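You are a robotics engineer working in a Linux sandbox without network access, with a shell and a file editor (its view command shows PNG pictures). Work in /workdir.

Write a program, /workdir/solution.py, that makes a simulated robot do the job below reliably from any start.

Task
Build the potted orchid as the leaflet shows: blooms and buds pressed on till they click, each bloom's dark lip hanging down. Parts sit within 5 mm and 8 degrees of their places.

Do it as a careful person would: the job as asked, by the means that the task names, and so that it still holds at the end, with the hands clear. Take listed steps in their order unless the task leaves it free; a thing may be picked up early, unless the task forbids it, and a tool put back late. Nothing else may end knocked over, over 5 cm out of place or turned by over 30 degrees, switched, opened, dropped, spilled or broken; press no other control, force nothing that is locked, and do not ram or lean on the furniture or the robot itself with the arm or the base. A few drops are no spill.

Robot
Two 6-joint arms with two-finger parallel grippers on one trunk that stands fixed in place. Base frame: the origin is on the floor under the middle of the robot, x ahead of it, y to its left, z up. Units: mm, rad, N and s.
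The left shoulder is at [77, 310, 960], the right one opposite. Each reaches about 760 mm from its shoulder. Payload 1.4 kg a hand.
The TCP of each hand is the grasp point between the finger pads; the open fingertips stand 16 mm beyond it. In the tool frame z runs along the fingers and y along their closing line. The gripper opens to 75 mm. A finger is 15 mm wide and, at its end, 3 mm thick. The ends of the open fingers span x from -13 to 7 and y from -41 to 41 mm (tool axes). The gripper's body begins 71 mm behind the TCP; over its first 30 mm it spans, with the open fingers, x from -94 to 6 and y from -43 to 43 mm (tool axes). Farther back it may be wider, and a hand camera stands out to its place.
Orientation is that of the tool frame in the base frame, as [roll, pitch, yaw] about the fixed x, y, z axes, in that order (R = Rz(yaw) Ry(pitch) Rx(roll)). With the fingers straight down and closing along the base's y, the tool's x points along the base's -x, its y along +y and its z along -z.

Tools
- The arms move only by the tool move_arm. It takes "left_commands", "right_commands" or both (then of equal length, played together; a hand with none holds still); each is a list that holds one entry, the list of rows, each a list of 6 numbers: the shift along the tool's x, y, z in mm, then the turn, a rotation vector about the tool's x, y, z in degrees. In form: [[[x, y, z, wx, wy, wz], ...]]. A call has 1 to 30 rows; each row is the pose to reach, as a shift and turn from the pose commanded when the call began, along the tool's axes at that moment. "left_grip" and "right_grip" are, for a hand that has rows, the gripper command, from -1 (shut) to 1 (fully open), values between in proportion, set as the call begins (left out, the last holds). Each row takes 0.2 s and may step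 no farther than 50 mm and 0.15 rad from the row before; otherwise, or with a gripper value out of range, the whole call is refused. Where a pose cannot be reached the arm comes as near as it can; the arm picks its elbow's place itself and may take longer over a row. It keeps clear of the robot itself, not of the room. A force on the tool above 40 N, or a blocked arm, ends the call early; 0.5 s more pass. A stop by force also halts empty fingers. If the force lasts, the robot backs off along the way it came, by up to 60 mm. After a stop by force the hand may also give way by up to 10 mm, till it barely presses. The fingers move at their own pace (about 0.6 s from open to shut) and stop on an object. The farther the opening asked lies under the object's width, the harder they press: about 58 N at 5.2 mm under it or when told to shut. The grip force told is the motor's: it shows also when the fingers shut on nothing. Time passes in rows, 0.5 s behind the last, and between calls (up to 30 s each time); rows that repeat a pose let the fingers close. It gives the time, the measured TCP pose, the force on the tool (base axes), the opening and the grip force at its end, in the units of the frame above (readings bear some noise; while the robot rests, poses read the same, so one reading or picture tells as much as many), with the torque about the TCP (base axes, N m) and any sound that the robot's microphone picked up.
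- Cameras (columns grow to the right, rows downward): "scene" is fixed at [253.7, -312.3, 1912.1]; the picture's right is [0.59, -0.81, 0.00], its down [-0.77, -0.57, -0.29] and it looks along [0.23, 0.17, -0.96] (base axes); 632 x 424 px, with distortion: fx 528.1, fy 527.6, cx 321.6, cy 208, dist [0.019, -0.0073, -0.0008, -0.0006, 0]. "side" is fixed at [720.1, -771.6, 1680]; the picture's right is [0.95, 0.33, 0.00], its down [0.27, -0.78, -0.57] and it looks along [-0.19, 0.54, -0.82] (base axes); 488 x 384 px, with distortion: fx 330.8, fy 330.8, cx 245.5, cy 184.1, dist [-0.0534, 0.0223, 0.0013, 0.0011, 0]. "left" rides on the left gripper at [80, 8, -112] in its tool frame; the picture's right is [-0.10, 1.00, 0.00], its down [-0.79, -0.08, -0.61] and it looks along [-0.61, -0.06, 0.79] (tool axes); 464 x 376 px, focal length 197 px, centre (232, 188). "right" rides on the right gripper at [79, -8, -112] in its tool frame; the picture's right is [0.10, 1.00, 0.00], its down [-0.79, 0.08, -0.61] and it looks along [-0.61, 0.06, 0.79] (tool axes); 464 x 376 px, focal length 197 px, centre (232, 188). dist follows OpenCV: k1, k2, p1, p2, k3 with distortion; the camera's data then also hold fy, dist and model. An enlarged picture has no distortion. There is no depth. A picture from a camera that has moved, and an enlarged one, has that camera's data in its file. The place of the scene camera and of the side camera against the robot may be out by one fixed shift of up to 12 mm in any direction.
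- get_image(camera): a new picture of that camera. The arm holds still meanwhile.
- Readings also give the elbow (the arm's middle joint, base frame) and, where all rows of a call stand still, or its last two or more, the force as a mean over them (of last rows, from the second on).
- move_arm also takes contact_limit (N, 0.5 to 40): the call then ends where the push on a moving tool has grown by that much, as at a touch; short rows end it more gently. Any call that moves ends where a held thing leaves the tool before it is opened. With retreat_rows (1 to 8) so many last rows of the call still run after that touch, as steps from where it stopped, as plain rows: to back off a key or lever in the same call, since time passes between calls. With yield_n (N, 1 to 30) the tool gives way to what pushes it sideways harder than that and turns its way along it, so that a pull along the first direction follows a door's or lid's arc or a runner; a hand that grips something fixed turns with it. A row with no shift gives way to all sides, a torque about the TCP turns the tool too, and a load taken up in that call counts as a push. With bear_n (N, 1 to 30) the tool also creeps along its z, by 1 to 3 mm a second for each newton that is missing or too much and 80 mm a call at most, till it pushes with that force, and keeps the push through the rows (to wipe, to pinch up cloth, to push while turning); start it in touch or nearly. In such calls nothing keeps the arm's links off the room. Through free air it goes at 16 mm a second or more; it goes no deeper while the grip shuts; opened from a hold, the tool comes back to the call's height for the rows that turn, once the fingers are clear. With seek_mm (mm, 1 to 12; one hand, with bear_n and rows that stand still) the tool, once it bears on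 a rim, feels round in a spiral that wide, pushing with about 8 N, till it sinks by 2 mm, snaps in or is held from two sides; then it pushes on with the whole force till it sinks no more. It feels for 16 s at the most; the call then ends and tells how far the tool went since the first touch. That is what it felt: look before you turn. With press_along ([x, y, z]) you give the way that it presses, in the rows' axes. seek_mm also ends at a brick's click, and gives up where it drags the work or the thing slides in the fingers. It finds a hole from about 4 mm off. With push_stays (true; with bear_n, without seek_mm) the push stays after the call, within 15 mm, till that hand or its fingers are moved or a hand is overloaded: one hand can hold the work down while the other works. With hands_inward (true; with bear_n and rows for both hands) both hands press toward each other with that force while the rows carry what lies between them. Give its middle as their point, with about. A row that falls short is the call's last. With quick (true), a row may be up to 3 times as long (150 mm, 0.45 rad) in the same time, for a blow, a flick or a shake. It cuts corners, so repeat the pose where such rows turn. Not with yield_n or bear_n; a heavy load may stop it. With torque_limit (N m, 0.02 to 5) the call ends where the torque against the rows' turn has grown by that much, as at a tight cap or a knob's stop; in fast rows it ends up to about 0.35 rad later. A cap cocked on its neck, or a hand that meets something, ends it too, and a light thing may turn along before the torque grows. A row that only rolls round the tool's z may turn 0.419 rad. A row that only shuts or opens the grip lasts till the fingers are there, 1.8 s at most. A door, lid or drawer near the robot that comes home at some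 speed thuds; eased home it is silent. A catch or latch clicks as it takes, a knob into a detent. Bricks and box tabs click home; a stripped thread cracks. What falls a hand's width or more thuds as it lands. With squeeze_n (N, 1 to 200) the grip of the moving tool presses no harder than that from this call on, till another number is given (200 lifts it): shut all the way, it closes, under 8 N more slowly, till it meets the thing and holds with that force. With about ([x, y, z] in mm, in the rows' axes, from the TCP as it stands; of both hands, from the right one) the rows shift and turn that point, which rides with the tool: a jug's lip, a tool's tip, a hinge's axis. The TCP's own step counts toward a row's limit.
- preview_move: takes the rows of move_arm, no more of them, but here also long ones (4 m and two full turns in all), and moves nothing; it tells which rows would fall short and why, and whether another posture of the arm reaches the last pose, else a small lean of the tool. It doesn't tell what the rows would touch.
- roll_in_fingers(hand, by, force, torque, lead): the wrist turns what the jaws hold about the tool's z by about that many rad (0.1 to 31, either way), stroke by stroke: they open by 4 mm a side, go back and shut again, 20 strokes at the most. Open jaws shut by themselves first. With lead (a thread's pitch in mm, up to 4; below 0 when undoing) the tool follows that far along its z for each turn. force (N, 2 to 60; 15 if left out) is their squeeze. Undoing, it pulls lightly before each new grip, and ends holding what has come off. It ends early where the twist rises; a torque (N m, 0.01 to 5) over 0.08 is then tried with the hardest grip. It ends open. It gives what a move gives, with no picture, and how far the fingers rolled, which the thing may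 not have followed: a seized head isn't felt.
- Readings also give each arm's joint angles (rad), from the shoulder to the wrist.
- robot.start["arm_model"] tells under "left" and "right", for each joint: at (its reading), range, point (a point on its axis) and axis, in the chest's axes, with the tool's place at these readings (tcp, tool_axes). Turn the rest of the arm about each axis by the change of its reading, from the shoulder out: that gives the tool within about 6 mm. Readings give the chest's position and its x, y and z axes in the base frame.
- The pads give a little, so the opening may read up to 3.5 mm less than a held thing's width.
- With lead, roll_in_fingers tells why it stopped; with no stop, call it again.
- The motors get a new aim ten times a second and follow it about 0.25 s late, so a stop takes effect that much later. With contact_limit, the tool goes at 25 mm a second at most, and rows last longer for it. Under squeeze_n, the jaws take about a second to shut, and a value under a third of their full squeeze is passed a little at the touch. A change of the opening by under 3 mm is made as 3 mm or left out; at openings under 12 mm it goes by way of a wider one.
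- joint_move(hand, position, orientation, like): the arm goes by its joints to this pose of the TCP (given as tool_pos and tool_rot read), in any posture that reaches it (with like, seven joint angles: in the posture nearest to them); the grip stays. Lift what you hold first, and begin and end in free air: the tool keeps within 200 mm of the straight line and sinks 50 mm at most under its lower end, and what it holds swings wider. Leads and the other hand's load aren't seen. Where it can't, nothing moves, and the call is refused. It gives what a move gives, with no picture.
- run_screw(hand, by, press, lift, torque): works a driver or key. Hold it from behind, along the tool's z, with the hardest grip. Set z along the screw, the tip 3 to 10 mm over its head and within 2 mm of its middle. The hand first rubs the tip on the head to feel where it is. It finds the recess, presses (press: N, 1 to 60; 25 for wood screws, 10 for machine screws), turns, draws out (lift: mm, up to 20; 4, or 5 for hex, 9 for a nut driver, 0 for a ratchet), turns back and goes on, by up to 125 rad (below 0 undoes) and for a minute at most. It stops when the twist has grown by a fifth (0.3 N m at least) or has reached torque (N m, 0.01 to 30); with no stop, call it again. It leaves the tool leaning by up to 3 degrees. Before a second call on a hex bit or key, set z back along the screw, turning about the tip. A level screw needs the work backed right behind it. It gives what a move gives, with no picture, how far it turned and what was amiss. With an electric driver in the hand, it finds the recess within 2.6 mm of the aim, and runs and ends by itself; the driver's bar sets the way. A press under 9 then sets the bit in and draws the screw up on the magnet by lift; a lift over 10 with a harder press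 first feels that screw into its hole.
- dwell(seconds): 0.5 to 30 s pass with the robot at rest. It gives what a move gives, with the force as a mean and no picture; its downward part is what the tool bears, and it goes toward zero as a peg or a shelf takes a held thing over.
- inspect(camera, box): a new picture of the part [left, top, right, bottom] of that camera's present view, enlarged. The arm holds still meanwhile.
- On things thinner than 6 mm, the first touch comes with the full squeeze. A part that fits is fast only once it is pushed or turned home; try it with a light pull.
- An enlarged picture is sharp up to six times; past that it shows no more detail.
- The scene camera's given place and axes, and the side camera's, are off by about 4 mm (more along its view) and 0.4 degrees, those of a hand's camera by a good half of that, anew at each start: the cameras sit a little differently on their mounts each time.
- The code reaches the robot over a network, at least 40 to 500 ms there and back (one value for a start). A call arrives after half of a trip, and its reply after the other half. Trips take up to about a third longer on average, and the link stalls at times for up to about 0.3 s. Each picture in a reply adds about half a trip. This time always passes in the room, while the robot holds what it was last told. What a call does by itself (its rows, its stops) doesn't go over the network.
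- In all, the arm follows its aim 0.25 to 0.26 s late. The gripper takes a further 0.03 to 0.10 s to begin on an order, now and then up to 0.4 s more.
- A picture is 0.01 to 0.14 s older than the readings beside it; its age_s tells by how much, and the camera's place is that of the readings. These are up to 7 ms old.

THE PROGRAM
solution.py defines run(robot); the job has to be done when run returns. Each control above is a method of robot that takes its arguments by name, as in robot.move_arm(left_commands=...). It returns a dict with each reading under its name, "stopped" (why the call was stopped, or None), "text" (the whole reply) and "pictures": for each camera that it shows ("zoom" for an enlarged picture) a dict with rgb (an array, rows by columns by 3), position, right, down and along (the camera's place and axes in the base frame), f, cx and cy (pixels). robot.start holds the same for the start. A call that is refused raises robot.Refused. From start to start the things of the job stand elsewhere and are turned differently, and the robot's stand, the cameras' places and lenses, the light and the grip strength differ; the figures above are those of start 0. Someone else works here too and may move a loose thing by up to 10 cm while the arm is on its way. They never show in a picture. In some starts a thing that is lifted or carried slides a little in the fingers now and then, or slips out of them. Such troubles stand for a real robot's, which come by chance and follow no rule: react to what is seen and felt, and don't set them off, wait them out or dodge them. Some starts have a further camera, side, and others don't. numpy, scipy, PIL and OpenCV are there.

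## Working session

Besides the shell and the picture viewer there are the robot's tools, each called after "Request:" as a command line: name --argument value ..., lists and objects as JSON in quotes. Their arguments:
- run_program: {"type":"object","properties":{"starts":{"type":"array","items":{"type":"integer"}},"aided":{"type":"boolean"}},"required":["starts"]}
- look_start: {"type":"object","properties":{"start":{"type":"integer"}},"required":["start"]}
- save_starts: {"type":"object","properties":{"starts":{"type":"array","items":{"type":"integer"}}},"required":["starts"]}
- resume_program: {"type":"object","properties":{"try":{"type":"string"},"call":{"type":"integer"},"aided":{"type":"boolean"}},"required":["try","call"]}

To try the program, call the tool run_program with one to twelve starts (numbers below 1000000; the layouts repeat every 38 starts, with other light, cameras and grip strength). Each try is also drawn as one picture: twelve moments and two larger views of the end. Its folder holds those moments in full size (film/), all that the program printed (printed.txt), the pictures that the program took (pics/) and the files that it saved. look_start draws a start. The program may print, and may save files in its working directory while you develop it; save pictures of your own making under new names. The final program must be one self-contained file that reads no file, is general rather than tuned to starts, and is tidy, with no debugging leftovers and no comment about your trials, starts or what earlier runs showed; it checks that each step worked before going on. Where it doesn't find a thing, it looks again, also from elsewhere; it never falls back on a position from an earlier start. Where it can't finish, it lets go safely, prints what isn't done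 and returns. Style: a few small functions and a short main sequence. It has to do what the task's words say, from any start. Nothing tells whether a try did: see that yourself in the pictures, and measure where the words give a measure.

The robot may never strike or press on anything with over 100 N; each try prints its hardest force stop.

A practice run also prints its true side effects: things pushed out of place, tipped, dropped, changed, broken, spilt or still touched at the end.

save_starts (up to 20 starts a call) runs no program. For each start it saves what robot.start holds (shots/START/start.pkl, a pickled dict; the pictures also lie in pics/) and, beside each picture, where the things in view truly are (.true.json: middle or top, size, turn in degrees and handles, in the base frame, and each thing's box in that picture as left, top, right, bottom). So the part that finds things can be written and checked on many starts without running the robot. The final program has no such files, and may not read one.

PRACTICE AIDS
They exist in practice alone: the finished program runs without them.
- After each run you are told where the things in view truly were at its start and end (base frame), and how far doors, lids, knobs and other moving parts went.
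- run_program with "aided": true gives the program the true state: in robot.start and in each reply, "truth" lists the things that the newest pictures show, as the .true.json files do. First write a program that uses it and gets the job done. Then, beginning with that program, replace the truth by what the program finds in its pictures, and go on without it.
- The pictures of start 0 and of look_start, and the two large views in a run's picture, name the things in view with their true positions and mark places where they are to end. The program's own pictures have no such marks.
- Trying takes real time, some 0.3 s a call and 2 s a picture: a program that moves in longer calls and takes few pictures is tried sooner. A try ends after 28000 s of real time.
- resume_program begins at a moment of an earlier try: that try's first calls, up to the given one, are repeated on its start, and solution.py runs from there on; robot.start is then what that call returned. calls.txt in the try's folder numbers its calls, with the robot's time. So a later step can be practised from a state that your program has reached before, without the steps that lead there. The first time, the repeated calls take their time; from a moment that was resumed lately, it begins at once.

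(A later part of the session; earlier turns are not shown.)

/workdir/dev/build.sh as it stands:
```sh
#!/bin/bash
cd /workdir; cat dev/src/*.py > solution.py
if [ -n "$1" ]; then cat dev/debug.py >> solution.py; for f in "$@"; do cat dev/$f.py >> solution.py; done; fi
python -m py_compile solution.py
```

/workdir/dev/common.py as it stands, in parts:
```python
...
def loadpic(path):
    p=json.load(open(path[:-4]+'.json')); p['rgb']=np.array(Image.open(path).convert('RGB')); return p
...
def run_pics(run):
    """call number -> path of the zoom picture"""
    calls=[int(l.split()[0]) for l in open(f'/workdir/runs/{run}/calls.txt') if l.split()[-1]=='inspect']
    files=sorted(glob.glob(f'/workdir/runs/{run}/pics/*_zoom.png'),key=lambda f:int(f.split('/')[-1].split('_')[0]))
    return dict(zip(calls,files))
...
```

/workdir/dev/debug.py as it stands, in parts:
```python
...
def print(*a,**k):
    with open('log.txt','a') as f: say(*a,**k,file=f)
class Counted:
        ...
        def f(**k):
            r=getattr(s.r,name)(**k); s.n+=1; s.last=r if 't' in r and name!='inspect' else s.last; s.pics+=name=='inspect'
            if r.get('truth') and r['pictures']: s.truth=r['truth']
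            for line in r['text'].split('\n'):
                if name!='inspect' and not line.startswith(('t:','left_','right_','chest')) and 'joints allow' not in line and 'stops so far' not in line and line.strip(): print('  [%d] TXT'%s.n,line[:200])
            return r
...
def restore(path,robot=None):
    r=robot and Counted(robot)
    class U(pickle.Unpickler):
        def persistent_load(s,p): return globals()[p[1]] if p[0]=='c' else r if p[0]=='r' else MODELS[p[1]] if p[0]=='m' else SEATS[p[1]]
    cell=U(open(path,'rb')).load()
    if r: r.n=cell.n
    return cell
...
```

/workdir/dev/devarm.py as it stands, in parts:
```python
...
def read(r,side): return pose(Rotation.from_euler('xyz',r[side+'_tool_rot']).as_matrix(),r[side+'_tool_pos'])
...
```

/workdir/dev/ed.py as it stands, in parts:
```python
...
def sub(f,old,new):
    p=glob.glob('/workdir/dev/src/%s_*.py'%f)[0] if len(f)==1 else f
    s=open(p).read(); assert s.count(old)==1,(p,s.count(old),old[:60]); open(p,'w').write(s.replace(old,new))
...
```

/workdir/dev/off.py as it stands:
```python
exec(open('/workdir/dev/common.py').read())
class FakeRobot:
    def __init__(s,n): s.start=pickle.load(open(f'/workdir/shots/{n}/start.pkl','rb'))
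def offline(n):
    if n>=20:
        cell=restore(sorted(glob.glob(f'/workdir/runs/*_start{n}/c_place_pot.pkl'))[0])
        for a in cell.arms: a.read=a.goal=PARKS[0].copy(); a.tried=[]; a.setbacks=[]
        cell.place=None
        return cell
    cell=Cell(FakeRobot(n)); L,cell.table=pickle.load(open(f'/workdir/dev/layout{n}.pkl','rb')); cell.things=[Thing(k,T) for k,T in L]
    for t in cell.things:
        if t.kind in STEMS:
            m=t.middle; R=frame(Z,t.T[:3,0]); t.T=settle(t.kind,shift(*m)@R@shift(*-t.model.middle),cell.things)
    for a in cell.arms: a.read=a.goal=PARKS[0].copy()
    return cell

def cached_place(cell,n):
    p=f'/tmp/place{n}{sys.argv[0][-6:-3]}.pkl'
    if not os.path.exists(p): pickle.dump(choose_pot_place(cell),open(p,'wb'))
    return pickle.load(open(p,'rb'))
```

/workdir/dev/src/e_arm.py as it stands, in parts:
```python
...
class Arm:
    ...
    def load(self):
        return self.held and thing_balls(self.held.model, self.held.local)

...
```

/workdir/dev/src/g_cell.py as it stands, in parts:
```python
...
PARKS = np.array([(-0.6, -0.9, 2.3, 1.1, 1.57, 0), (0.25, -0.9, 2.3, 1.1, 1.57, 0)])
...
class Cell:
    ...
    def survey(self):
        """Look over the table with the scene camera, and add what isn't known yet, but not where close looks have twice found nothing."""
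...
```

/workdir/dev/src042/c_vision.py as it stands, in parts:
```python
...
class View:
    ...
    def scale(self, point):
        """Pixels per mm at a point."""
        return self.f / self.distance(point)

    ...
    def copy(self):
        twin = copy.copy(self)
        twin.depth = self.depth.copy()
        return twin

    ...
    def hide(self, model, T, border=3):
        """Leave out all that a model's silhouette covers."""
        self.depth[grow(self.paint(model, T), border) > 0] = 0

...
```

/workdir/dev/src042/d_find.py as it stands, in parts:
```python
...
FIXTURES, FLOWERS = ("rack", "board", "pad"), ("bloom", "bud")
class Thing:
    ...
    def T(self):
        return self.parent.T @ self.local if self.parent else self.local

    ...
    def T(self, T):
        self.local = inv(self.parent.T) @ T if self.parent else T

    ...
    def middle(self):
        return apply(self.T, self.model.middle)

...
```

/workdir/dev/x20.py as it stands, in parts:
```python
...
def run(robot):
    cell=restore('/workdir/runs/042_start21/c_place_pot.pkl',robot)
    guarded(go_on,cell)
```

View /workdir/runs/044_start21/film.png

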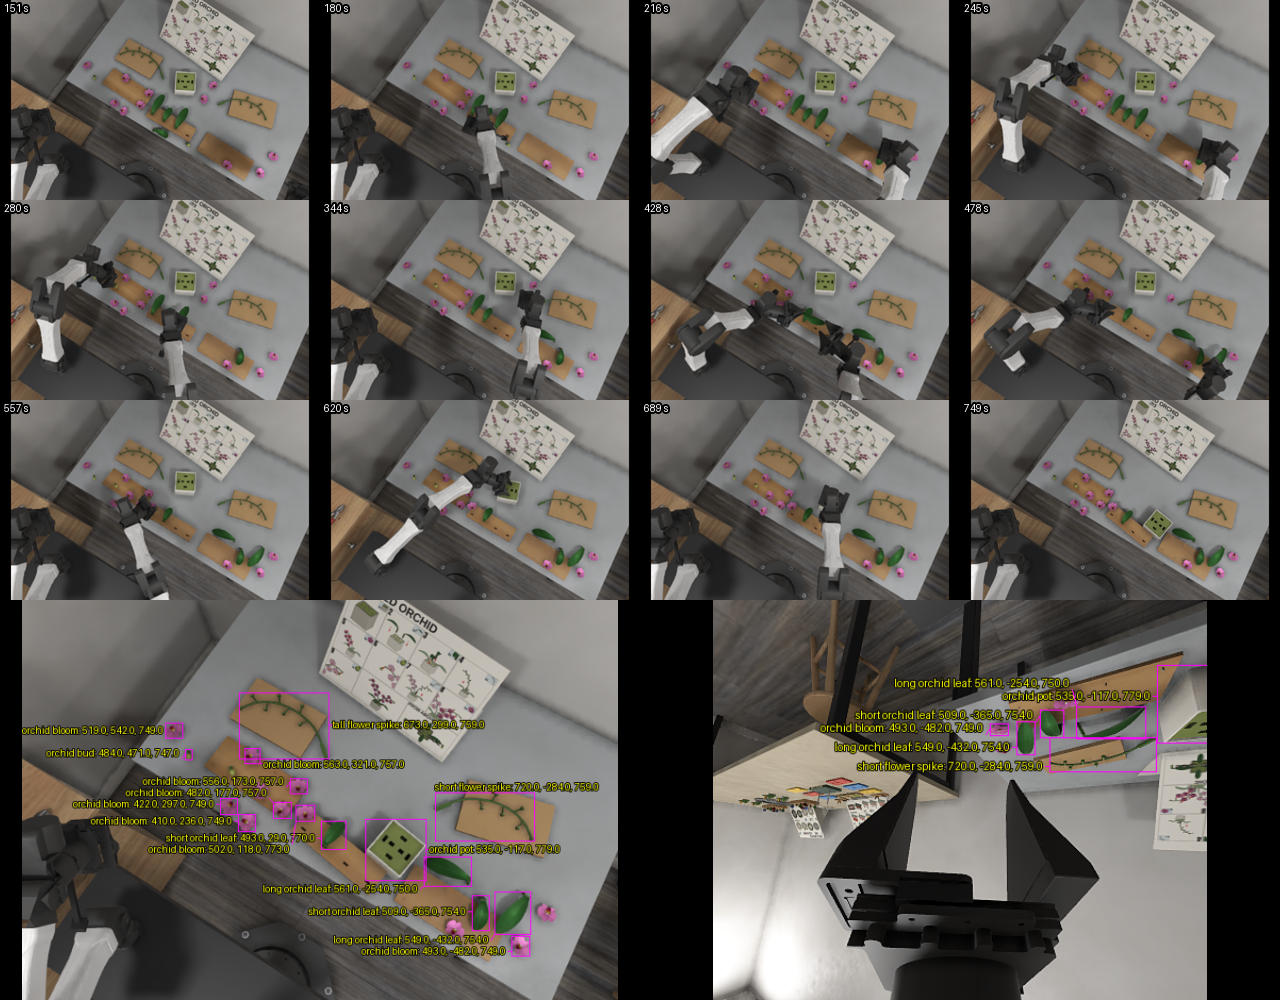

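```bash
cd /workdir; export OMP_NUM_THREADS=1 OPENBLAS_NUM_THREADS=1; python - <<'E'
exec(open('/workdir/dev/off.py').read())
S=pickle.load(open('runs/044_start21/states.pkl','rb'))
last=None
for s in S:
    r=[(k,T[:3,3].round(),round(np.degrees(np.arctan2(T[1,0],T[0,0])))) for k,T,p,c in s['things'] if k in('rack','board','pad')]
    if str(r)!=last: print(s['n'],r); last=str(r)
cell=restore('runs/044_start21/c_placed.pkl')
for t in cell.things: print(t.kind,t.middle.round(),round(np.degrees(np.arctan2(t.T[1,0],t.T[0,0]))),t.T[2,:3])
E
sed -n '/^def recognise/,$p' dev/src/d_find.py; sed -n 1,24p dev/src/d_find.py
```

```text
65 [('pad', array([ 753., -328.,  740.]), 12), ('pad', array([689., 318., 740.]), 0), ('board', array([ 475., -314.,  740.]), -2), ('board', array([516., 279., 740.]), 177), ('rack', array([476.,  -8., 740.]), 0)]
202 [('pad', array([ 753., -328.,  740.]), 12), ('pad', array([689., 318., 740.]), 0), ('board', array([ 475., -314.,  740.]), -2), ('board', array([516., 279., 740.]), 177), ('rack', array([ 715., -318.,  740.]), 12)]
leaflet [920.  73. 868.] -11 [0. 0. 1.]
pad [ 753. -328.  745.] 12 [0. 0. 1.]
pad [689. 318. 746.] 0 [ 0. -0.  1.]
board [ 475. -314.  744.] -2 [0. 0. 1.]
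board [516. 279. 744.] 177 [-0.  0.  1.]
pot [ 529. -122.  780.] -10 [ 0. -0.  1.]
rack [ 715. -318.  754.] 12 [0. 0. 1.]
bloom [ 441. -338.  758.] -104 [ 0.01 -0.    1.  ]
bloom [ 489. -488.  750.] -132 [ 0.01 -0.    1.  ]
bloom [500. 116. 750.] -54 [0.   0.01 1.  ]
bloom [ 589. -510.  750.] 94 [-0.01 -0.01  1.  ]
bloom [475. 170. 758.] -93 [-0.   -0.01  1.  ]
bloom [403. 229. 750.] -174 [-0.01 -0.01  1.  ]
bloom [549. 167. 758.] -58 [-0.   -0.01  1.  ]
bloom [414. 290. 750.] 87 [ 0. -0.  1.]
bloom [488. 244. 758.] -132 [-0.   -0.01  1.  ]
bloom [556. 314. 758.] -138 [ 0.   -0.01  1.  ]
bloom [510. 533. 750.] 159 [-0.   -0.01  1.  ]
tall spike [665. 293. 759.] -41 [ 0. -0.  1.]
short spike [ 711. -287.  776.] -125 [-0. -0.  1.]
long leaf [ 543. -436.  758.] 169 [-0.23 -0.    0.97]
long leaf [ 554. -258.  758.] 95 [-0.28  0.    0.96]
short leaf [ 505. -372.  749.] -164 [-0.37 -0.    0.93]
short leaf [488.  24. 765.] -9 [-0.05 -0.01  1.  ]
bud [476. 462. 747.] 39 [0.98 0.   0.17]
bud [497. 337. 755.] 57 [ 0.98 -0.    0.17]
def recognise(view, kinds, point, reach, things):
    """The thing of these kinds that lies near a point, and how well it matches (0 to 1)."""
    ranked, options = guesses(view, kinds, point, reach), []
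    for score, kind, T in ranked[:3]:
        if score > max(0.7 * ranked[0][0], 0):
            model, T = MODELS[kind], along_sight(view, kind, T, things)
            part = view.crop(apply(T, model.middle), model.radius + 15, 1 if kind in FIXTURES else 3)
            tilt = 5 if kind in RESTS and kind not in STEMS else 0.1
            prior = leeway(T, (8, 8, tilt / 2), (tilt, tilt, 10), model.middle)
            found, = fit([Estimate(model, T, prior, [part])], (8, 6, 4, 3, 3))
            odd = 0.85 if found.T[2, 2] < -0.5 else 1
            options.append((odd * (found.share + 0.2) * (1 + score / ranked[0][0]) / 2.4, Thing(kind, found.T)))
    return max(options, key=lambda option: option[0], default=(0, None))


def find_colour(view, colour, things, table):
    """Add the things of one colour that a view shows and that are still missing; they are then left out of the view."""
    tried = []
    while len(tried) < 8:
        kinds = [k for k, n in COUNTS.items() if MODELS[k].colours[0] == colour and sum(t.kind == k for t in things) < n]
        fresh = [(point, radius) for area, point, radius in blobs(view, colour, table)
                 if area > SEARCH[colour][0] and all(np.linalg.norm(point - p) > 3 for p in tried)]
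        if not fresh or not kinds:
            return
        point, radius = fresh[0]
        size = max(MODELS[k].radius for k in kinds)
        match, thing = recognise(view, kinds, point, np.clip(max(radius - 0.4 * size, size - radius), 10, 250), things)
        if match > (0.47 if colour == "wood" else 0.55):
            things.append(thing)
            view.hide(thing.model, thing.T, 1.5 * view.scale(point))
        else:
            tried.append(point)


def find_things(view, things, table):
    """Add what is missing from a list of things."""
    for thing in things:
        if thing.kind not in FIXTURES:
            view.hide(thing.model, thing.T, (15 if thing.kind == "leaflet" or thing.parent else 3) * view.scale(thing.middle))
    bare = view.copy()
    bare.depth[grow(np.uint8(view.colour("leaf") + view.colour("petal") > 0.4), 2) > 0] = 0
    for colour in SEARCH:
        find_colour(bare if colour == "wood" else view, colour, things, table)


def inside(table, points):
    """How far points lie inside the table's edges."""
    return np.minimum(points[..., :2] - table[0], table[1] - points[..., :2]).min(-1)


def find_table(view):
    """The table's corners (least and greatest x and y): a light top of known size that stands square to the robot."""
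    xs, ys = np.arange(150.0, 800, 2), np.arange(-760.0, 760, 2)
    pixels = view.project(box(xs, ys, [TABLE])).reshape(len(xs), len(ys), 2)
    grey = np.ma.masked_invalid(np.log(sample(cv2.GaussianBlur(view.rgb.mean(2), (0, 0), 1.5), pixels, np.nan) + 0.05))
    rise = np.ma.median((grey[4:] - grey[:-4])[:150, 150:-150], axis=1).filled(0)
    row = np.flatnonzero(rise >= min(0.3, 0.8 * rise.max()))[-1] + 1
    across = np.abs(np.ma.median((grey[:, 4:] - grey[:, :-4])[row + 10:], axis=0).filled(0))
    across = cv2.blur(across[None], (7, 1))[0]
    column = (across[:-TABLE_SIZE[1] // 2] + across[TABLE_SIZE[1] // 2:]).argmax() + 2
    return np.array([xs[row], ys[column]]) + [(0, 0), TABLE_SIZE]


def find_leaflet(view):
    """The leaflet's pose, by its fine print on a light ground."""
    part = view.crop(np.array([800, 0, 850.0]), 520, 0.9)
    grey = part.rgb.mean(2)
    paper = cv2.morphologyEx(grey, cv2.MORPH_CLOSE, np.ones((7, 7)))
    plain = np.ptp(part.rgb, axis=2) < 0.25 * paper
    ink = ((paper - grey > 0.1 * paper) & (paper > 0.7) & plain & ~part.hidden).astype(np.float32)
    printed = cv2.morphologyEx(ink, cv2.MORPH_CLOSE, np.ones((45, 45)))
    evidence = cv2.GaussianBlur(np.where(part.hidden, 0, 2 * printed - 0.6).astype(np.float32), (0, 0), 4)
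    face = np.array([(0.504 * h, y, 0.864 * h) for h in np.linspace(14, 283, 11) for y in np.linspace(-196, 196, 15)])
    best = np.array([780, 0, 0.0])
    for spans in ((240, 260, 48), (30, 36, 8), (8, 8, 2)):
        trials = best + box(*[np.linspace(-s, s, 15) for s in spans])
        turned = face[:, 0] + 1j * face[:, 1]
        flat = turned * np.exp(1j * np.radians(trials[:, 2:])) + trials[:, :1] + 1j * trials[:, 1:2]
        points = np.stack([flat.real, flat.imag, TABLE + face[:, 2] + 0 * flat.real], -1)
        best = trials[sample(evidence, part.project(points.reshape(-1, 3)).reshape(len(trials), -1, 2)).sum(1).argmax()]
    return Thing("leaflet", shift(best[0], best[1], TABLE) @ turn(Z, best[2]))


# ---------------------------------------------------------------- finding the things on the table

def leaning(*degrees):
    return [np.array([-np.sin(a), 0, np.cos(a)]) for a in np.radians(degrees)]


RESTS = {  # the ways in which a thing can lie: which of its own directions is up
    "long leaf": leaning(3, 10, 18, 28) + [(0, 0.98, 0.18), (0, -0.98, 0.18), (0.21, 0, -0.98)],
    "short leaf": leaning(3, 12, 27, 42) + [(0.08, 0.99, 0.13), (0.08, -0.99, 0.13), (0.55, 0, -0.83)],
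    "bloom": [Z, (0, 0.1, -1)] + [(0.57 * np.cos(a), 0.57 * np.sin(a), 0.82) for a in np.radians(range(30, 360, 60))],
    "bud": [(0.985, 0, 0.17), Z], "tall spike": [Z, -Z], "short spike": [Z, -Z]}
ANY_WAY = [(np.sqrt(1 - z * z) * np.cos(2.4 * i), np.sqrt(1 - z * z) * np.sin(2.4 * i), z) for i, z in enumerate(np.linspace(-0.98, 0.98, 50))]
LAID = {"long leaf": leaning(18)[0], "short leaf": leaning(27)[0], **{kind: RESTS[kind][0] for kind in ("bloom", "bud", *STEMS)}}
COUNTS = {"pot": 1, "rack": 1, "board": 2, "pad": 2, "bloom": 11, "bud": 2, "long leaf": 2, "short leaf": 2, "tall spike": 1, "short spike": 1}
SEARCH = {  # for each colour: the least area of a patch (mm2), pixels per mm and step (degrees) of the search
    "soil": (2500, 0.5, 6), "wood": (3000, 0.25, 4), "petal": (250, 0.9, 15), "stem": (150, 0.4, 4), "leaf": (80, 0.5, 10), "bud": (80, 1.2, 20)}
FIXTURES, FLOWERS = ("rack", "board", "pad"), ("bloom", "bud")


class Thing:
    """Something with a pose. It moves with its parent, which is the part that it sits in or the arm that holds it."""
```

```bash
cd /workdir; export OMP_NUM_THREADS=1 OPENBLAS_NUM_THREADS=1; cat > /tmp/e.py <<'E'
exec(open('/workdir/dev/ed.py').read())
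sub('d','''    for thing in things:
        if thing.kind not in FIXTURES:
            view.hide(thing.model, thing.T, (15 if thing.kind == "leaflet" or thing.parent else 3) * view.scale(thing.middle))
    bare = view.copy()
''','''    bare = view.copy()
    for thing in things:
        for part in [bare] if thing.kind in FIXTURES else [bare, view]:
            part.hide(thing.model, thing.T, (15 if thing.kind == "leaflet" or thing.parent else 3) * view.scale(thing.middle))
''')
E
python /tmp/e.py; sed -n '/^class Replay/,/^def /p;/^def run_pics/,/^def /p' dev/common.py; sed -n '/def hide/,/def cover(/p' dev/src/c_vision.py; grep -n inspect runs/044_start21/calls.txt | tail -22 | head -14
```

```text
def run_pics(run):
    """call number -> path of the zoom picture"""
    calls=[int(l.split()[0]) for l in open(f'/workdir/runs/{run}/calls.txt') if l.split()[-1]=='inspect']
    files=sorted(glob.glob(f'/workdir/runs/{run}/pics/*_zoom.png'),key=lambda f:int(f.split('/')[-1].split('_')[0]))
    return dict(zip(calls,files))
class Replay:
class Replay:
    """the recorded locate calls of one step"""
    """the recorded locate calls of one step"""
    def __init__(s,run,k):
    def __init__(s,run,k):
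        s.run=run; s.cell=restore(f'/workdir/runs/{run}/c_build_step{max(k,0):02d}.pkl'); s.pics=run_pics(run)
        s.run=run; s.cell=restore(f'/workdir/runs/{run}/c_build_step{max(k,0):02d}.pkl'); s.pics=run_pics(run)
        p=f'/workdir/runs/{run}/states{k:02d}.pkl'
        p=f'/workdir/runs/{run}/states{k:02d}.pkl'
        s.states=pickle.load(open(p,'rb')) if os.path.exists(p) else [x for x in pickle.load(open(f'/workdir/runs/{run}/states.pkl','rb')) if k<0 or x['seat']==k]
        s.states=pickle.load(open(p,'rb')) if os.path.exists(p) else [x for x in pickle.load(open(f'/workdir/runs/{run}/states.pkl','rb')) if k<0 or x['seat']==k]
        s.cell.robot=s; s.cell.missed=[]
        s.cell.robot=s; s.cell.missed=[]
        for a in s.cell.arms: a.__dict__.update({k:v for k,v in dict(drift=np.eye(4)).items() if k not in a.__dict__})
        for a in s.cell.arms: a.__dict__.update({k:v for k,v in dict(drift=np.eye(4)).items() if k not in a.__dict__})
    def inspect(s,camera,box): return dict(pictures=dict(zoom=loadpic(s.pics[s.call])))
    def inspect(s,camera,box): return dict(pictures=dict(zoom=loadpic(s.pics[s.call])))
    def set_things(s,st):
    def set_things(s,st):
        c=s.cell; c.things=[Thing(k,T.copy()) for k,T,_,_ in st['things']]
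        c=s.cell; c.things=[Thing(k,T.copy()) for k,T,_,_ in st['things']]
        for a in c.arms: a.held=None
        for a in c.arms: a.held=None
        for t,(k,T,up,cl) in zip(c.things,st['things']):
        for t,(k,T,up,cl) in zip(c.things,st['things']):
            t.clicked=cl
            t.clicked=cl
            if isinstance(up,str): t.parent=c.arms[SIDES.index(up)]; t.parent.held=t
            if isinstance(up,str): t.parent=c.arms[SIDES.index(up)]; t.parent.held=t
            elif up is not None: t.parent=c.things[up]
            elif up is not None: t.parent=c.things[up]
        c.seated={SEATS[a]:c.things[b] for a,b in st['seated'].items()}
        c.seated={SEATS[a]:c.things[b] for a,b in st['seated'].items()}
    def set_arms(s,qs):
    def set_arms(s,qs):
        for a,(read,way,width) in zip(s.cell.arms,qs): a.read,a.way,a.width=read,way,width
        for a,(read,way,width) in zip(s.cell.arms,qs): a.read,a.way,a.width=read,way,width
    def views(s,st):
    def views(s,st):
        out=[]
        out=[]
        for call,side,doubt,qs in st['views']:
        for call,side,doubt,qs in st['views']:
            s.set_arms(qs); s.call=call; arm=s.cell.arms[SIDES.index(side)]
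            s.set_arms(qs); s.call=call; arm=s.cell.arms[SIDES.index(side)]
            v=s.cell.photo(arm,arm.T[:3,3],50); v.doubt=doubt.copy(); out.append(v)
            v=s.cell.photo(arm,arm.T[:3,3],50); v.doubt=doubt.copy(); out.append(v)
        s.set_arms(st['arms']); return out
        s.set_arms(st['arms']); return out
    def load(s,st):
    def load(s,st):
        s.set_things(st); v=s.views(st); return [s.cell.things[i] for i in st['idx']],v
        s.set_things(st); v=s.views(st); return [s.cell.things[i] for i in st['idx']],v
def ov(estimates,h=300,txt=''):
def ov(estimates,h=300,txt=''):
    def hide(self, model, T, border=3):
        """Leave out all that a model's silhouette covers."""
        self.depth[grow(self.paint(model, T), border) > 0] = 0

    def cover(self, points, spacing):
210:210 545.5 s inspect
212:212 551.2 s inspect
224:224 588.6 s inspect
242:242 624.7 s inspect
249:249 645.4 s inspect
264:264 675.1 s inspect
268:268 682.3 s inspect
283:283 711.1 s inspect
286:286 715.6 s inspect
288:288 718.0 s inspect
298:298 734.7 s inspect
300:300 736.4 s inspect
304:304 741.9 s inspect
306:306 748.1 s inspect
```

```bash
cd /workdir; export OMP_NUM_THREADS=1 OPENBLAS_NUM_THREADS=1; cat > dev/f31.py <<'E'
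exec(open('/workdir/dev/off.py').read())
# re-run the survey of a run from its saved tiles
def resurvey(run,ck,first,drop):
    cell=restore(f'/workdir/runs/{run}/{ck}.pkl'); pics=run_pics(run.split()[0]); calls=iter(range(first,first+9))
    files=sorted(glob.glob(f'/workdir/runs/{run}/pics/*_zoom.png'),key=lambda f:int(f.split('/')[-1].split('_')[0]))
    class Rb:
        def inspect(s,**k): return dict(pictures=dict(zoom=loadpic(next(it))))
    it=iter(files[first:][:9]); cell.robot=Rb()
    for a in cell.arms: a.read=PARKS[0].copy()
    cell.things=[t for t in cell.things if not drop(t)]; cell.survey(); return cell
cell=resurvey('044_start21','c_placed',-9,lambda t:t.loose or t.kind in('pot','rack'))
for t in cell.things: print(t.kind,t.middle.round(),round(np.degrees(np.arctan2(t.T[1,0],t.T[0,0]))),t.T[2,:3])
E
python dev/f31.py
```

```text
leaflet [920.  73. 868.] -11 [0. 0. 1.]
pad [ 753. -328.  745.] 12 [0. 0. 1.]
pad [689. 318. 746.] 0 [ 0. -0.  1.]
board [ 475. -314.  744.] -2 [0. 0. 1.]
board [516. 279. 744.] 177 [-0.  0.  1.]
pot [ 529. -122.  780.] -10 [ 0. -0.  1.]
rack [459.  -9. 754.] 171 [-0.  0.  1.]
bloom [ 441. -338.  758.] -104 [ 0.01 -0.    1.  ]
bloom [ 489. -488.  750.] -132 [ 0.01 -0.    1.  ]
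bloom [500. 116. 750.] -54 [0.   0.01 1.  ]
bloom [ 589. -510.  750.] 94 [-0.01 -0.01  1.  ]
bloom [475. 170. 758.] -93 [-0.   -0.01  1.  ]
bloom [403. 229. 750.] -174 [-0.01 -0.01  1.  ]
bloom [549. 167. 758.] -58 [-0.   -0.01  1.  ]
bloom [414. 290. 750.] 87 [ 0. -0.  1.]
bloom [488. 244. 758.] -132 [-0.   -0.01  1.  ]
bloom [556. 314. 758.] -138 [ 0.   -0.01  1.  ]
bloom [510. 533. 750.] 159 [-0.   -0.01  1.  ]
tall spike [665. 293. 759.] -41 [ 0. -0.  1.]
short spike [ 716. -289.  759.] -125 [0. 0. 1.]
long leaf [ 543. -436.  758.] 169 [-0.23 -0.    0.97]
long leaf [ 554. -258.  758.] 95 [-0.28  0.    0.96]
short leaf [ 505. -372.  749.] -164 [-0.37 -0.    0.93]
short leaf [488.  24. 768.] -9 [-0.05 -0.01  1.  ]
bud [476. 462. 747.] 39 [0.98 0.   0.17]
bud [497. 337. 755.] 57 [ 0.98 -0.    0.17]
```

```bash
cd /workdir
dev/build.sh states hook; rm -rf dev/src045; cp -r dev/src dev/src045
```

```text
(no output)
```

Request:
run_program --starts '[58,59,61,24]'

```text
start 58: the program ran to its end; ended at 2807 s after 1138 calls; force stops 0; side effects: orchid tall bud is still touched; picture: runs/045_start58/film.png
truly, at the start (base frame, mm): orchid pot middle [651.0, 15.0, 779.0], turned 98.0 degrees; long orchid leaf middle [475.0, -84.0, 770.0], turned 0.0 degrees; long orchid leaf middle [475.0, 52.0, 770.0], turned 0.0 degrees; short orchid leaf middle [401.0, -2.0, 762.0], turned 3.0 degrees; short orchid leaf middle [455.0, -152.0, 770.0], turned 0.0 degrees; tall flower spike middle [721.0, 250.0, 759.0], turned -29.0 degrees; short flower spike middle [567.0, -352.0, 758.0], turned 176.0 degrees; orchid bloom middle [403.0, 157.0, 757.0], turned 127.0 degrees; orchid bloom middle [476.0, 122.0, 757.0], turned -60.0 degrees;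 orchid bloom middle [413.0, 405.0, 749.0], turned 4.0 degrees; orchid bloom middle [483.0, 196.0, 757.0], turned -45.0 degrees; orchid bloom middle [416.0, 276.0, 757.0], turned -85.0 degrees; orchid bloom middle [490.0, 269.0, 757.0], turned -140.0 degrees; orchid bud middle [383.0, 320.0, 747.0], turned 66.0 degrees; orchid bloom middle [573.0, -185.0, 749.0], turned -159.0 degrees; orchid bloom middle [692.0, -97.0, 749.0], turned -89.0 degrees
truly, at the end (base frame, mm): orchid pot middle [492.0, -71.0, 779.0], turned 78.0 degrees; long orchid leaf middle [473.0, -160.0, 818.0], turned -102.0 degrees; long orchid leaf middle [511.0, 18.0, 818.0], turned 78.0 degrees; short orchid leaf middle [556.0, -85.0, 819.0], turned -12.0 degrees; short orchid leaf middle [429.0, -58.0, 819.0], turned 168.0 degrees; tall flower spike middle [509.0, 32.0, 898.0], turned -102.0 degrees; short flower spike middle [567.0, -352.0, 758.0], turned 176.0 degrees; orchid bloom middle [496.0, 15.0, 991.0], turned -102.0 degrees; orchid bloom middle [506.0, 60.0, 962.0], turned -102.0 degrees; orchid bloom middle [485.0, -36.0, 943.0], turned -102.0 degrees; orchid bloom middle [511.0, 84.0, 1012.0], turned -102.0 degrees; orchid bloom middle [490.0, -16.0, 893.0], turned -102.0 degrees; orchid bloom middle [497.0, 17.0, 937.0], turned -102.0 degrees; orchid bud middle [445.0, 197.0, 795.0], turned 143.0 degrees; orchid bloom middle [573.0, -185.0, 749.0], turned -159.0 degrees; orchid bloom middle [574.0, 141.0, 749.0], turned -106.0 degrees
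ep, seat)
    ~~~~~~~^^^^^^^^^^^^^^^^^^^^^^^^
  File "solution.py", line 2949, in attempt
    return _attempt2(cell,step,*details,**k)
  File "solution.py", line 2932, in attempt
    return _attempt(cell,step,*details,**k)
  File "solution.py", line 2774, in attempt
    free_hands(cell)
    ~~~~~~~~~~^^^^^^
  File "solution.py", line 2944, in free_hands
    if LIMIT['seen']>LIMIT['troubles']: checkpoint(cell,'c_end'); raise RuntimeError('too many troubles')
                                                                  ^^^^^^^^^^^^^^^^^^^^^^^^^^^^^^^^^^^^^^^
RuntimeError: too many troubles

done 11 troubles 15 calls 1138 t 2774.2 pics 408 cpu 510 real 3092

start 59: the program ran to its end; ended at 3744 s after 1592 calls; force stops 0; side effects: none; picture: runs/045_start59/film.png
truly, at the start (base frame, mm): orchid pot middle [688.0, 38.0, 779.0], turned 117.0 degrees; long orchid leaf middle [525.0, -34.0, 770.0], turned 0.0 degrees; long orchid leaf middle [525.0, 102.0, 770.0], turned 0.0 degrees; short orchid leaf middle [505.0, 34.0, 770.0], turned 0.0 degrees; short orchid leaf middle [412.0, 16.0, 749.0], turned -82.0 degrees; tall flower spike middle [673.0, 299.0, 759.0], turned -41.0 degrees; short flower spike middle [720.0, -285.0, 759.0], turned -127.0 degrees; orchid bloom middle [482.0, 177.0, 757.0], turned -93.0 degrees; orchid bloom middle [555.0, 173.0, 757.0], turned -58.0 degrees; orchid bloom middle [410.0, 236.0, 749.0], turned -174.0 degrees; orchid bloom middle [519.0, 541.0, 749.0], turned 158.0 degrees; orchid bloom middle [422.0, 297.0, 749.0], turned 87.0 degrees; orchid bloom middle [563.0, 321.0, 757.0], turned -138.0 degrees; orchid bud middle [484.0, 471.0, 747.0], turned 82.0 degrees; orchid bloom middle [765.0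, -90.0, 749.0], turned -27.0 degrees; orchid bloom middle [493.0, -482.0, 749.0], turned -132.0 degrees
truly, at the end (base frame, mm): orchid pot middle [518.0, -120.0, 779.0], turned 74.0 degrees; long orchid leaf middle [494.0, -208.0, 818.0], turned -106.0 degrees; long orchid leaf middle [543.0, -33.0, 818.0], turned 74.0 degrees; short orchid leaf middle [581.0, -138.0, 819.0], turned -16.0 degrees; short orchid leaf middle [456.0, -102.0, 819.0], turned 164.0 degrees; tall flower spike middle [540.0, -18.0, 897.0], turned -106.0 degrees; short flower spike middle [486.0, -210.0, 882.0], turned -106.0 degrees; orchid bloom middle [537.0, 11.0, 962.0], turned -106.0 degrees; orchid bloom middle [487.0, -171.0, 889.0], turned -106.0 degrees; orchid bloom middle [526.0, -31.0, 936.0], turned -106.0 degrees; orchid bloom middle [511.0, -83.0, 943.0], turned -106.0 degrees; orchid bloom middle [518.0, -64.0, 893.0], turned -106.0 degrees; orchid bloom middle [543.0, 35.0, 1012.0], turned -106.0 degrees; orchid bud middle [550.0, 74.0, 984.0], turned -111.0 degrees; orchid bloom middle [491.0, -154.0, 941.0], turned -106.0 degrees; orchid bloom middle [474.0, -211.0, 982.0], turned -106.0 degrees
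done 19 troubles 4 calls 1592 t 3743.9 pics 502 cpu 687 real 4174

start 61: the program ran to its end; ended at 3684 s after 1411 calls; force stops 0; side effects: none; picture: runs/045_start61/film.png
truly, at the start (base frame, mm): orchid pot middle [538.0, -13.0, 779.0], turned -115.0 degrees; long orchid leaf middle [363.0, -85.0, 770.0], turned -3.0 degrees; long orchid leaf middle [371.0, 50.0, 770.0], turned -3.0 degrees; short orchid leaf middle [347.0, -16.0, 770.0], turned -3.0 degrees; short orchid leaf middle [339.0, -152.0, 770.0], turned -3.0 degrees; tall flower spike middle [566.0, 291.0, 759.0], turned -39.0 degrees; short flower spike middle [517.0, -341.0, 759.0], turned -143.0 degrees; orchid bloom middle [354.0, 130.0, 757.0], turned -89.0 degrees; orchid bloom middle [428.0, 131.0, 757.0], turned -54.0 degrees; orchid bloom middle [284.0, 168.0, 749.0], turned -13.0 degrees; orchid bloom middle [327.0, 311.0, 749.0], turned 137.0 degrees; orchid bloom middle [309.0, 428.0, 749.0], turned 34.0 degrees; orchid bloom middle [425.0, 279.0, 757.0], turned -134.0 degrees; orchid bud middle [368.0, 388.0, 747.0], turned 146.0 degrees; orchid bloom middle [283.0, -277.0, 749.0], turned -177.0 degrees; orchid bloom middle [576.0, -125.0, 749.0], turned 125.0 degrees
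truly, at the end (base frame, mm): orchid pot middle [443.0, -78.0, 779.0], turned -100.0 degrees; long orchid leaf middle [427.0, -168.0, 818.0], turned -100.0 degrees; long orchid leaf middle [459.0, 11.0, 818.0], turned 80.0 degrees; short orchid leaf middle [507.0, -89.0, 819.0], turned -10.0 degrees; short orchid leaf middle [379.0, -67.0, 819.0], turned 170.0 degrees; tall flower spike middle [454.0, 26.0, 897.0], turned -100.0 degrees; short flower spike middle [424.0, -171.0, 882.0], turned -100.0 degrees; orchid bloom middle [448.0, 54.0, 962.0], turned -100.0 degrees; orchid bloom middle [451.0, 79.0, 1012.0], turned -100.0 degrees; orchid bloom middle [440.0, 9.0, 990.0], turned -100.0 degrees; orchid bloom middle [441.0, 11.0, 936.0], turned -100.0 degrees; orchid bloom middle [437.0, -22.0, 893.0], turned -100.0 degrees; orchid bloom middle [432.0, -42.0, 943.0], turned -100.0 degrees; orchid bud middle [455.0, 118.0, 984.0], turned 78.0 degrees; orchid bloom middle [421.0, -132.0, 890.0], turned -100.0 degrees; orchid bloom middle [415.0, -168.0, 929.0], turned -100.0 degrees
done 19 troubles 4 calls 1411 t 3684.0 pics 486 cpu 553 real 4056

start 24: the program ran to its end; ended at 2797 s after 1273 calls; force stops 0; side effects: none; picture: runs/045_start24/film.png
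truly, at the start (base frame, mm): orchid pot middle [615.0, -4.0, 779.0], turned -6.0 degrees; long orchid leaf middle [325.0, -59.0, 750.0], turned -91.0 degrees; long orchid leaf middle [425.0, 102.0, 770.0], turned 0.0 degrees; short orchid leaf middle [452.0, 23.0, 762.0], turned -168.0 degrees; short orchid leaf middle [502.0, -79.0, 749.0], turned 172.0 degrees; tall flower spike middle [573.0, 299.0, 759.0], turned -41.0 degrees; short flower spike middle [689.0, -370.0, 757.0], turned -50.0 degrees; orchid bloom middle [332.0, 202.0, 749.0], turned -170.0 degrees; orchid bloom middle [559.0, 97.0, 749.0], turned 32.0 degrees; orchid bloom middle [327.0, 294.0, 749.0], turned 9.0 degrees; orchid bloom middle [473.0, 271.0, 757.0], turned -37.0 degrees; orchid bloom middle [395.0, 341.0, 757.0], turned -77.0 degrees; orchid bloom middle [440.0, 500.0, 749.0], turned -15.0 degrees; orchid bud middle [327.0, 389.0, 747.0], turned 43.0 degrees; orchid bloom middle [418.0, -169.0, 757.0], turned -106.0 degrees; orchid bloom middle [438.0, -505.0, 749.0], turned 103.0 degrees
truly, at the end (base frame, mm): orchid pot middle [484.0, -75.0, 779.0], turned -103.0 degrees; long orchid leaf middle [463.0, -164.0, 818.0], turned -103.0 degrees; long orchid leaf middle [504.0, 13.0, 818.0], turned 77.0 degrees; short orchid leaf middle [421.0, -61.0, 819.0], turned 167.0 degrees; short orchid leaf middle [547.0, -90.0, 819.0], turned -13.0 degrees; tall flower spike middle [501.0, 28.0, 897.0], turned -103.0 degrees; short flower spike middle [458.0, -167.0, 882.0], turned -103.0 degrees; orchid bloom middle [487.0, 14.0, 936.0], turned -103.0 degrees; orchid bloom middle [458.0, -128.0, 889.0], turned -103.0 degrees; orchid bloom middle [485.0, 12.0, 990.0], turned -103.0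 degrees; orchid bloom middle [497.0, 56.0, 962.0], turned -103.0 degrees; orchid bloom middle [481.0, -19.0, 893.0], turned -103.0 degrees; orchid bloom middle [475.0, -39.0, 943.0], turned -103.0 degrees; orchid bud middle [507.0, 119.0, 984.0], turned 76.0 degrees; orchid bloom middle [448.0, -169.0, 982.0], turned -103.0 degrees; orchid bloom middle [439.0, -208.0, 946.0], turned -103.0 degrees
done 19 troubles 2 calls 1273 t 2797.2 pics 423 cpu 498 real 3275
```

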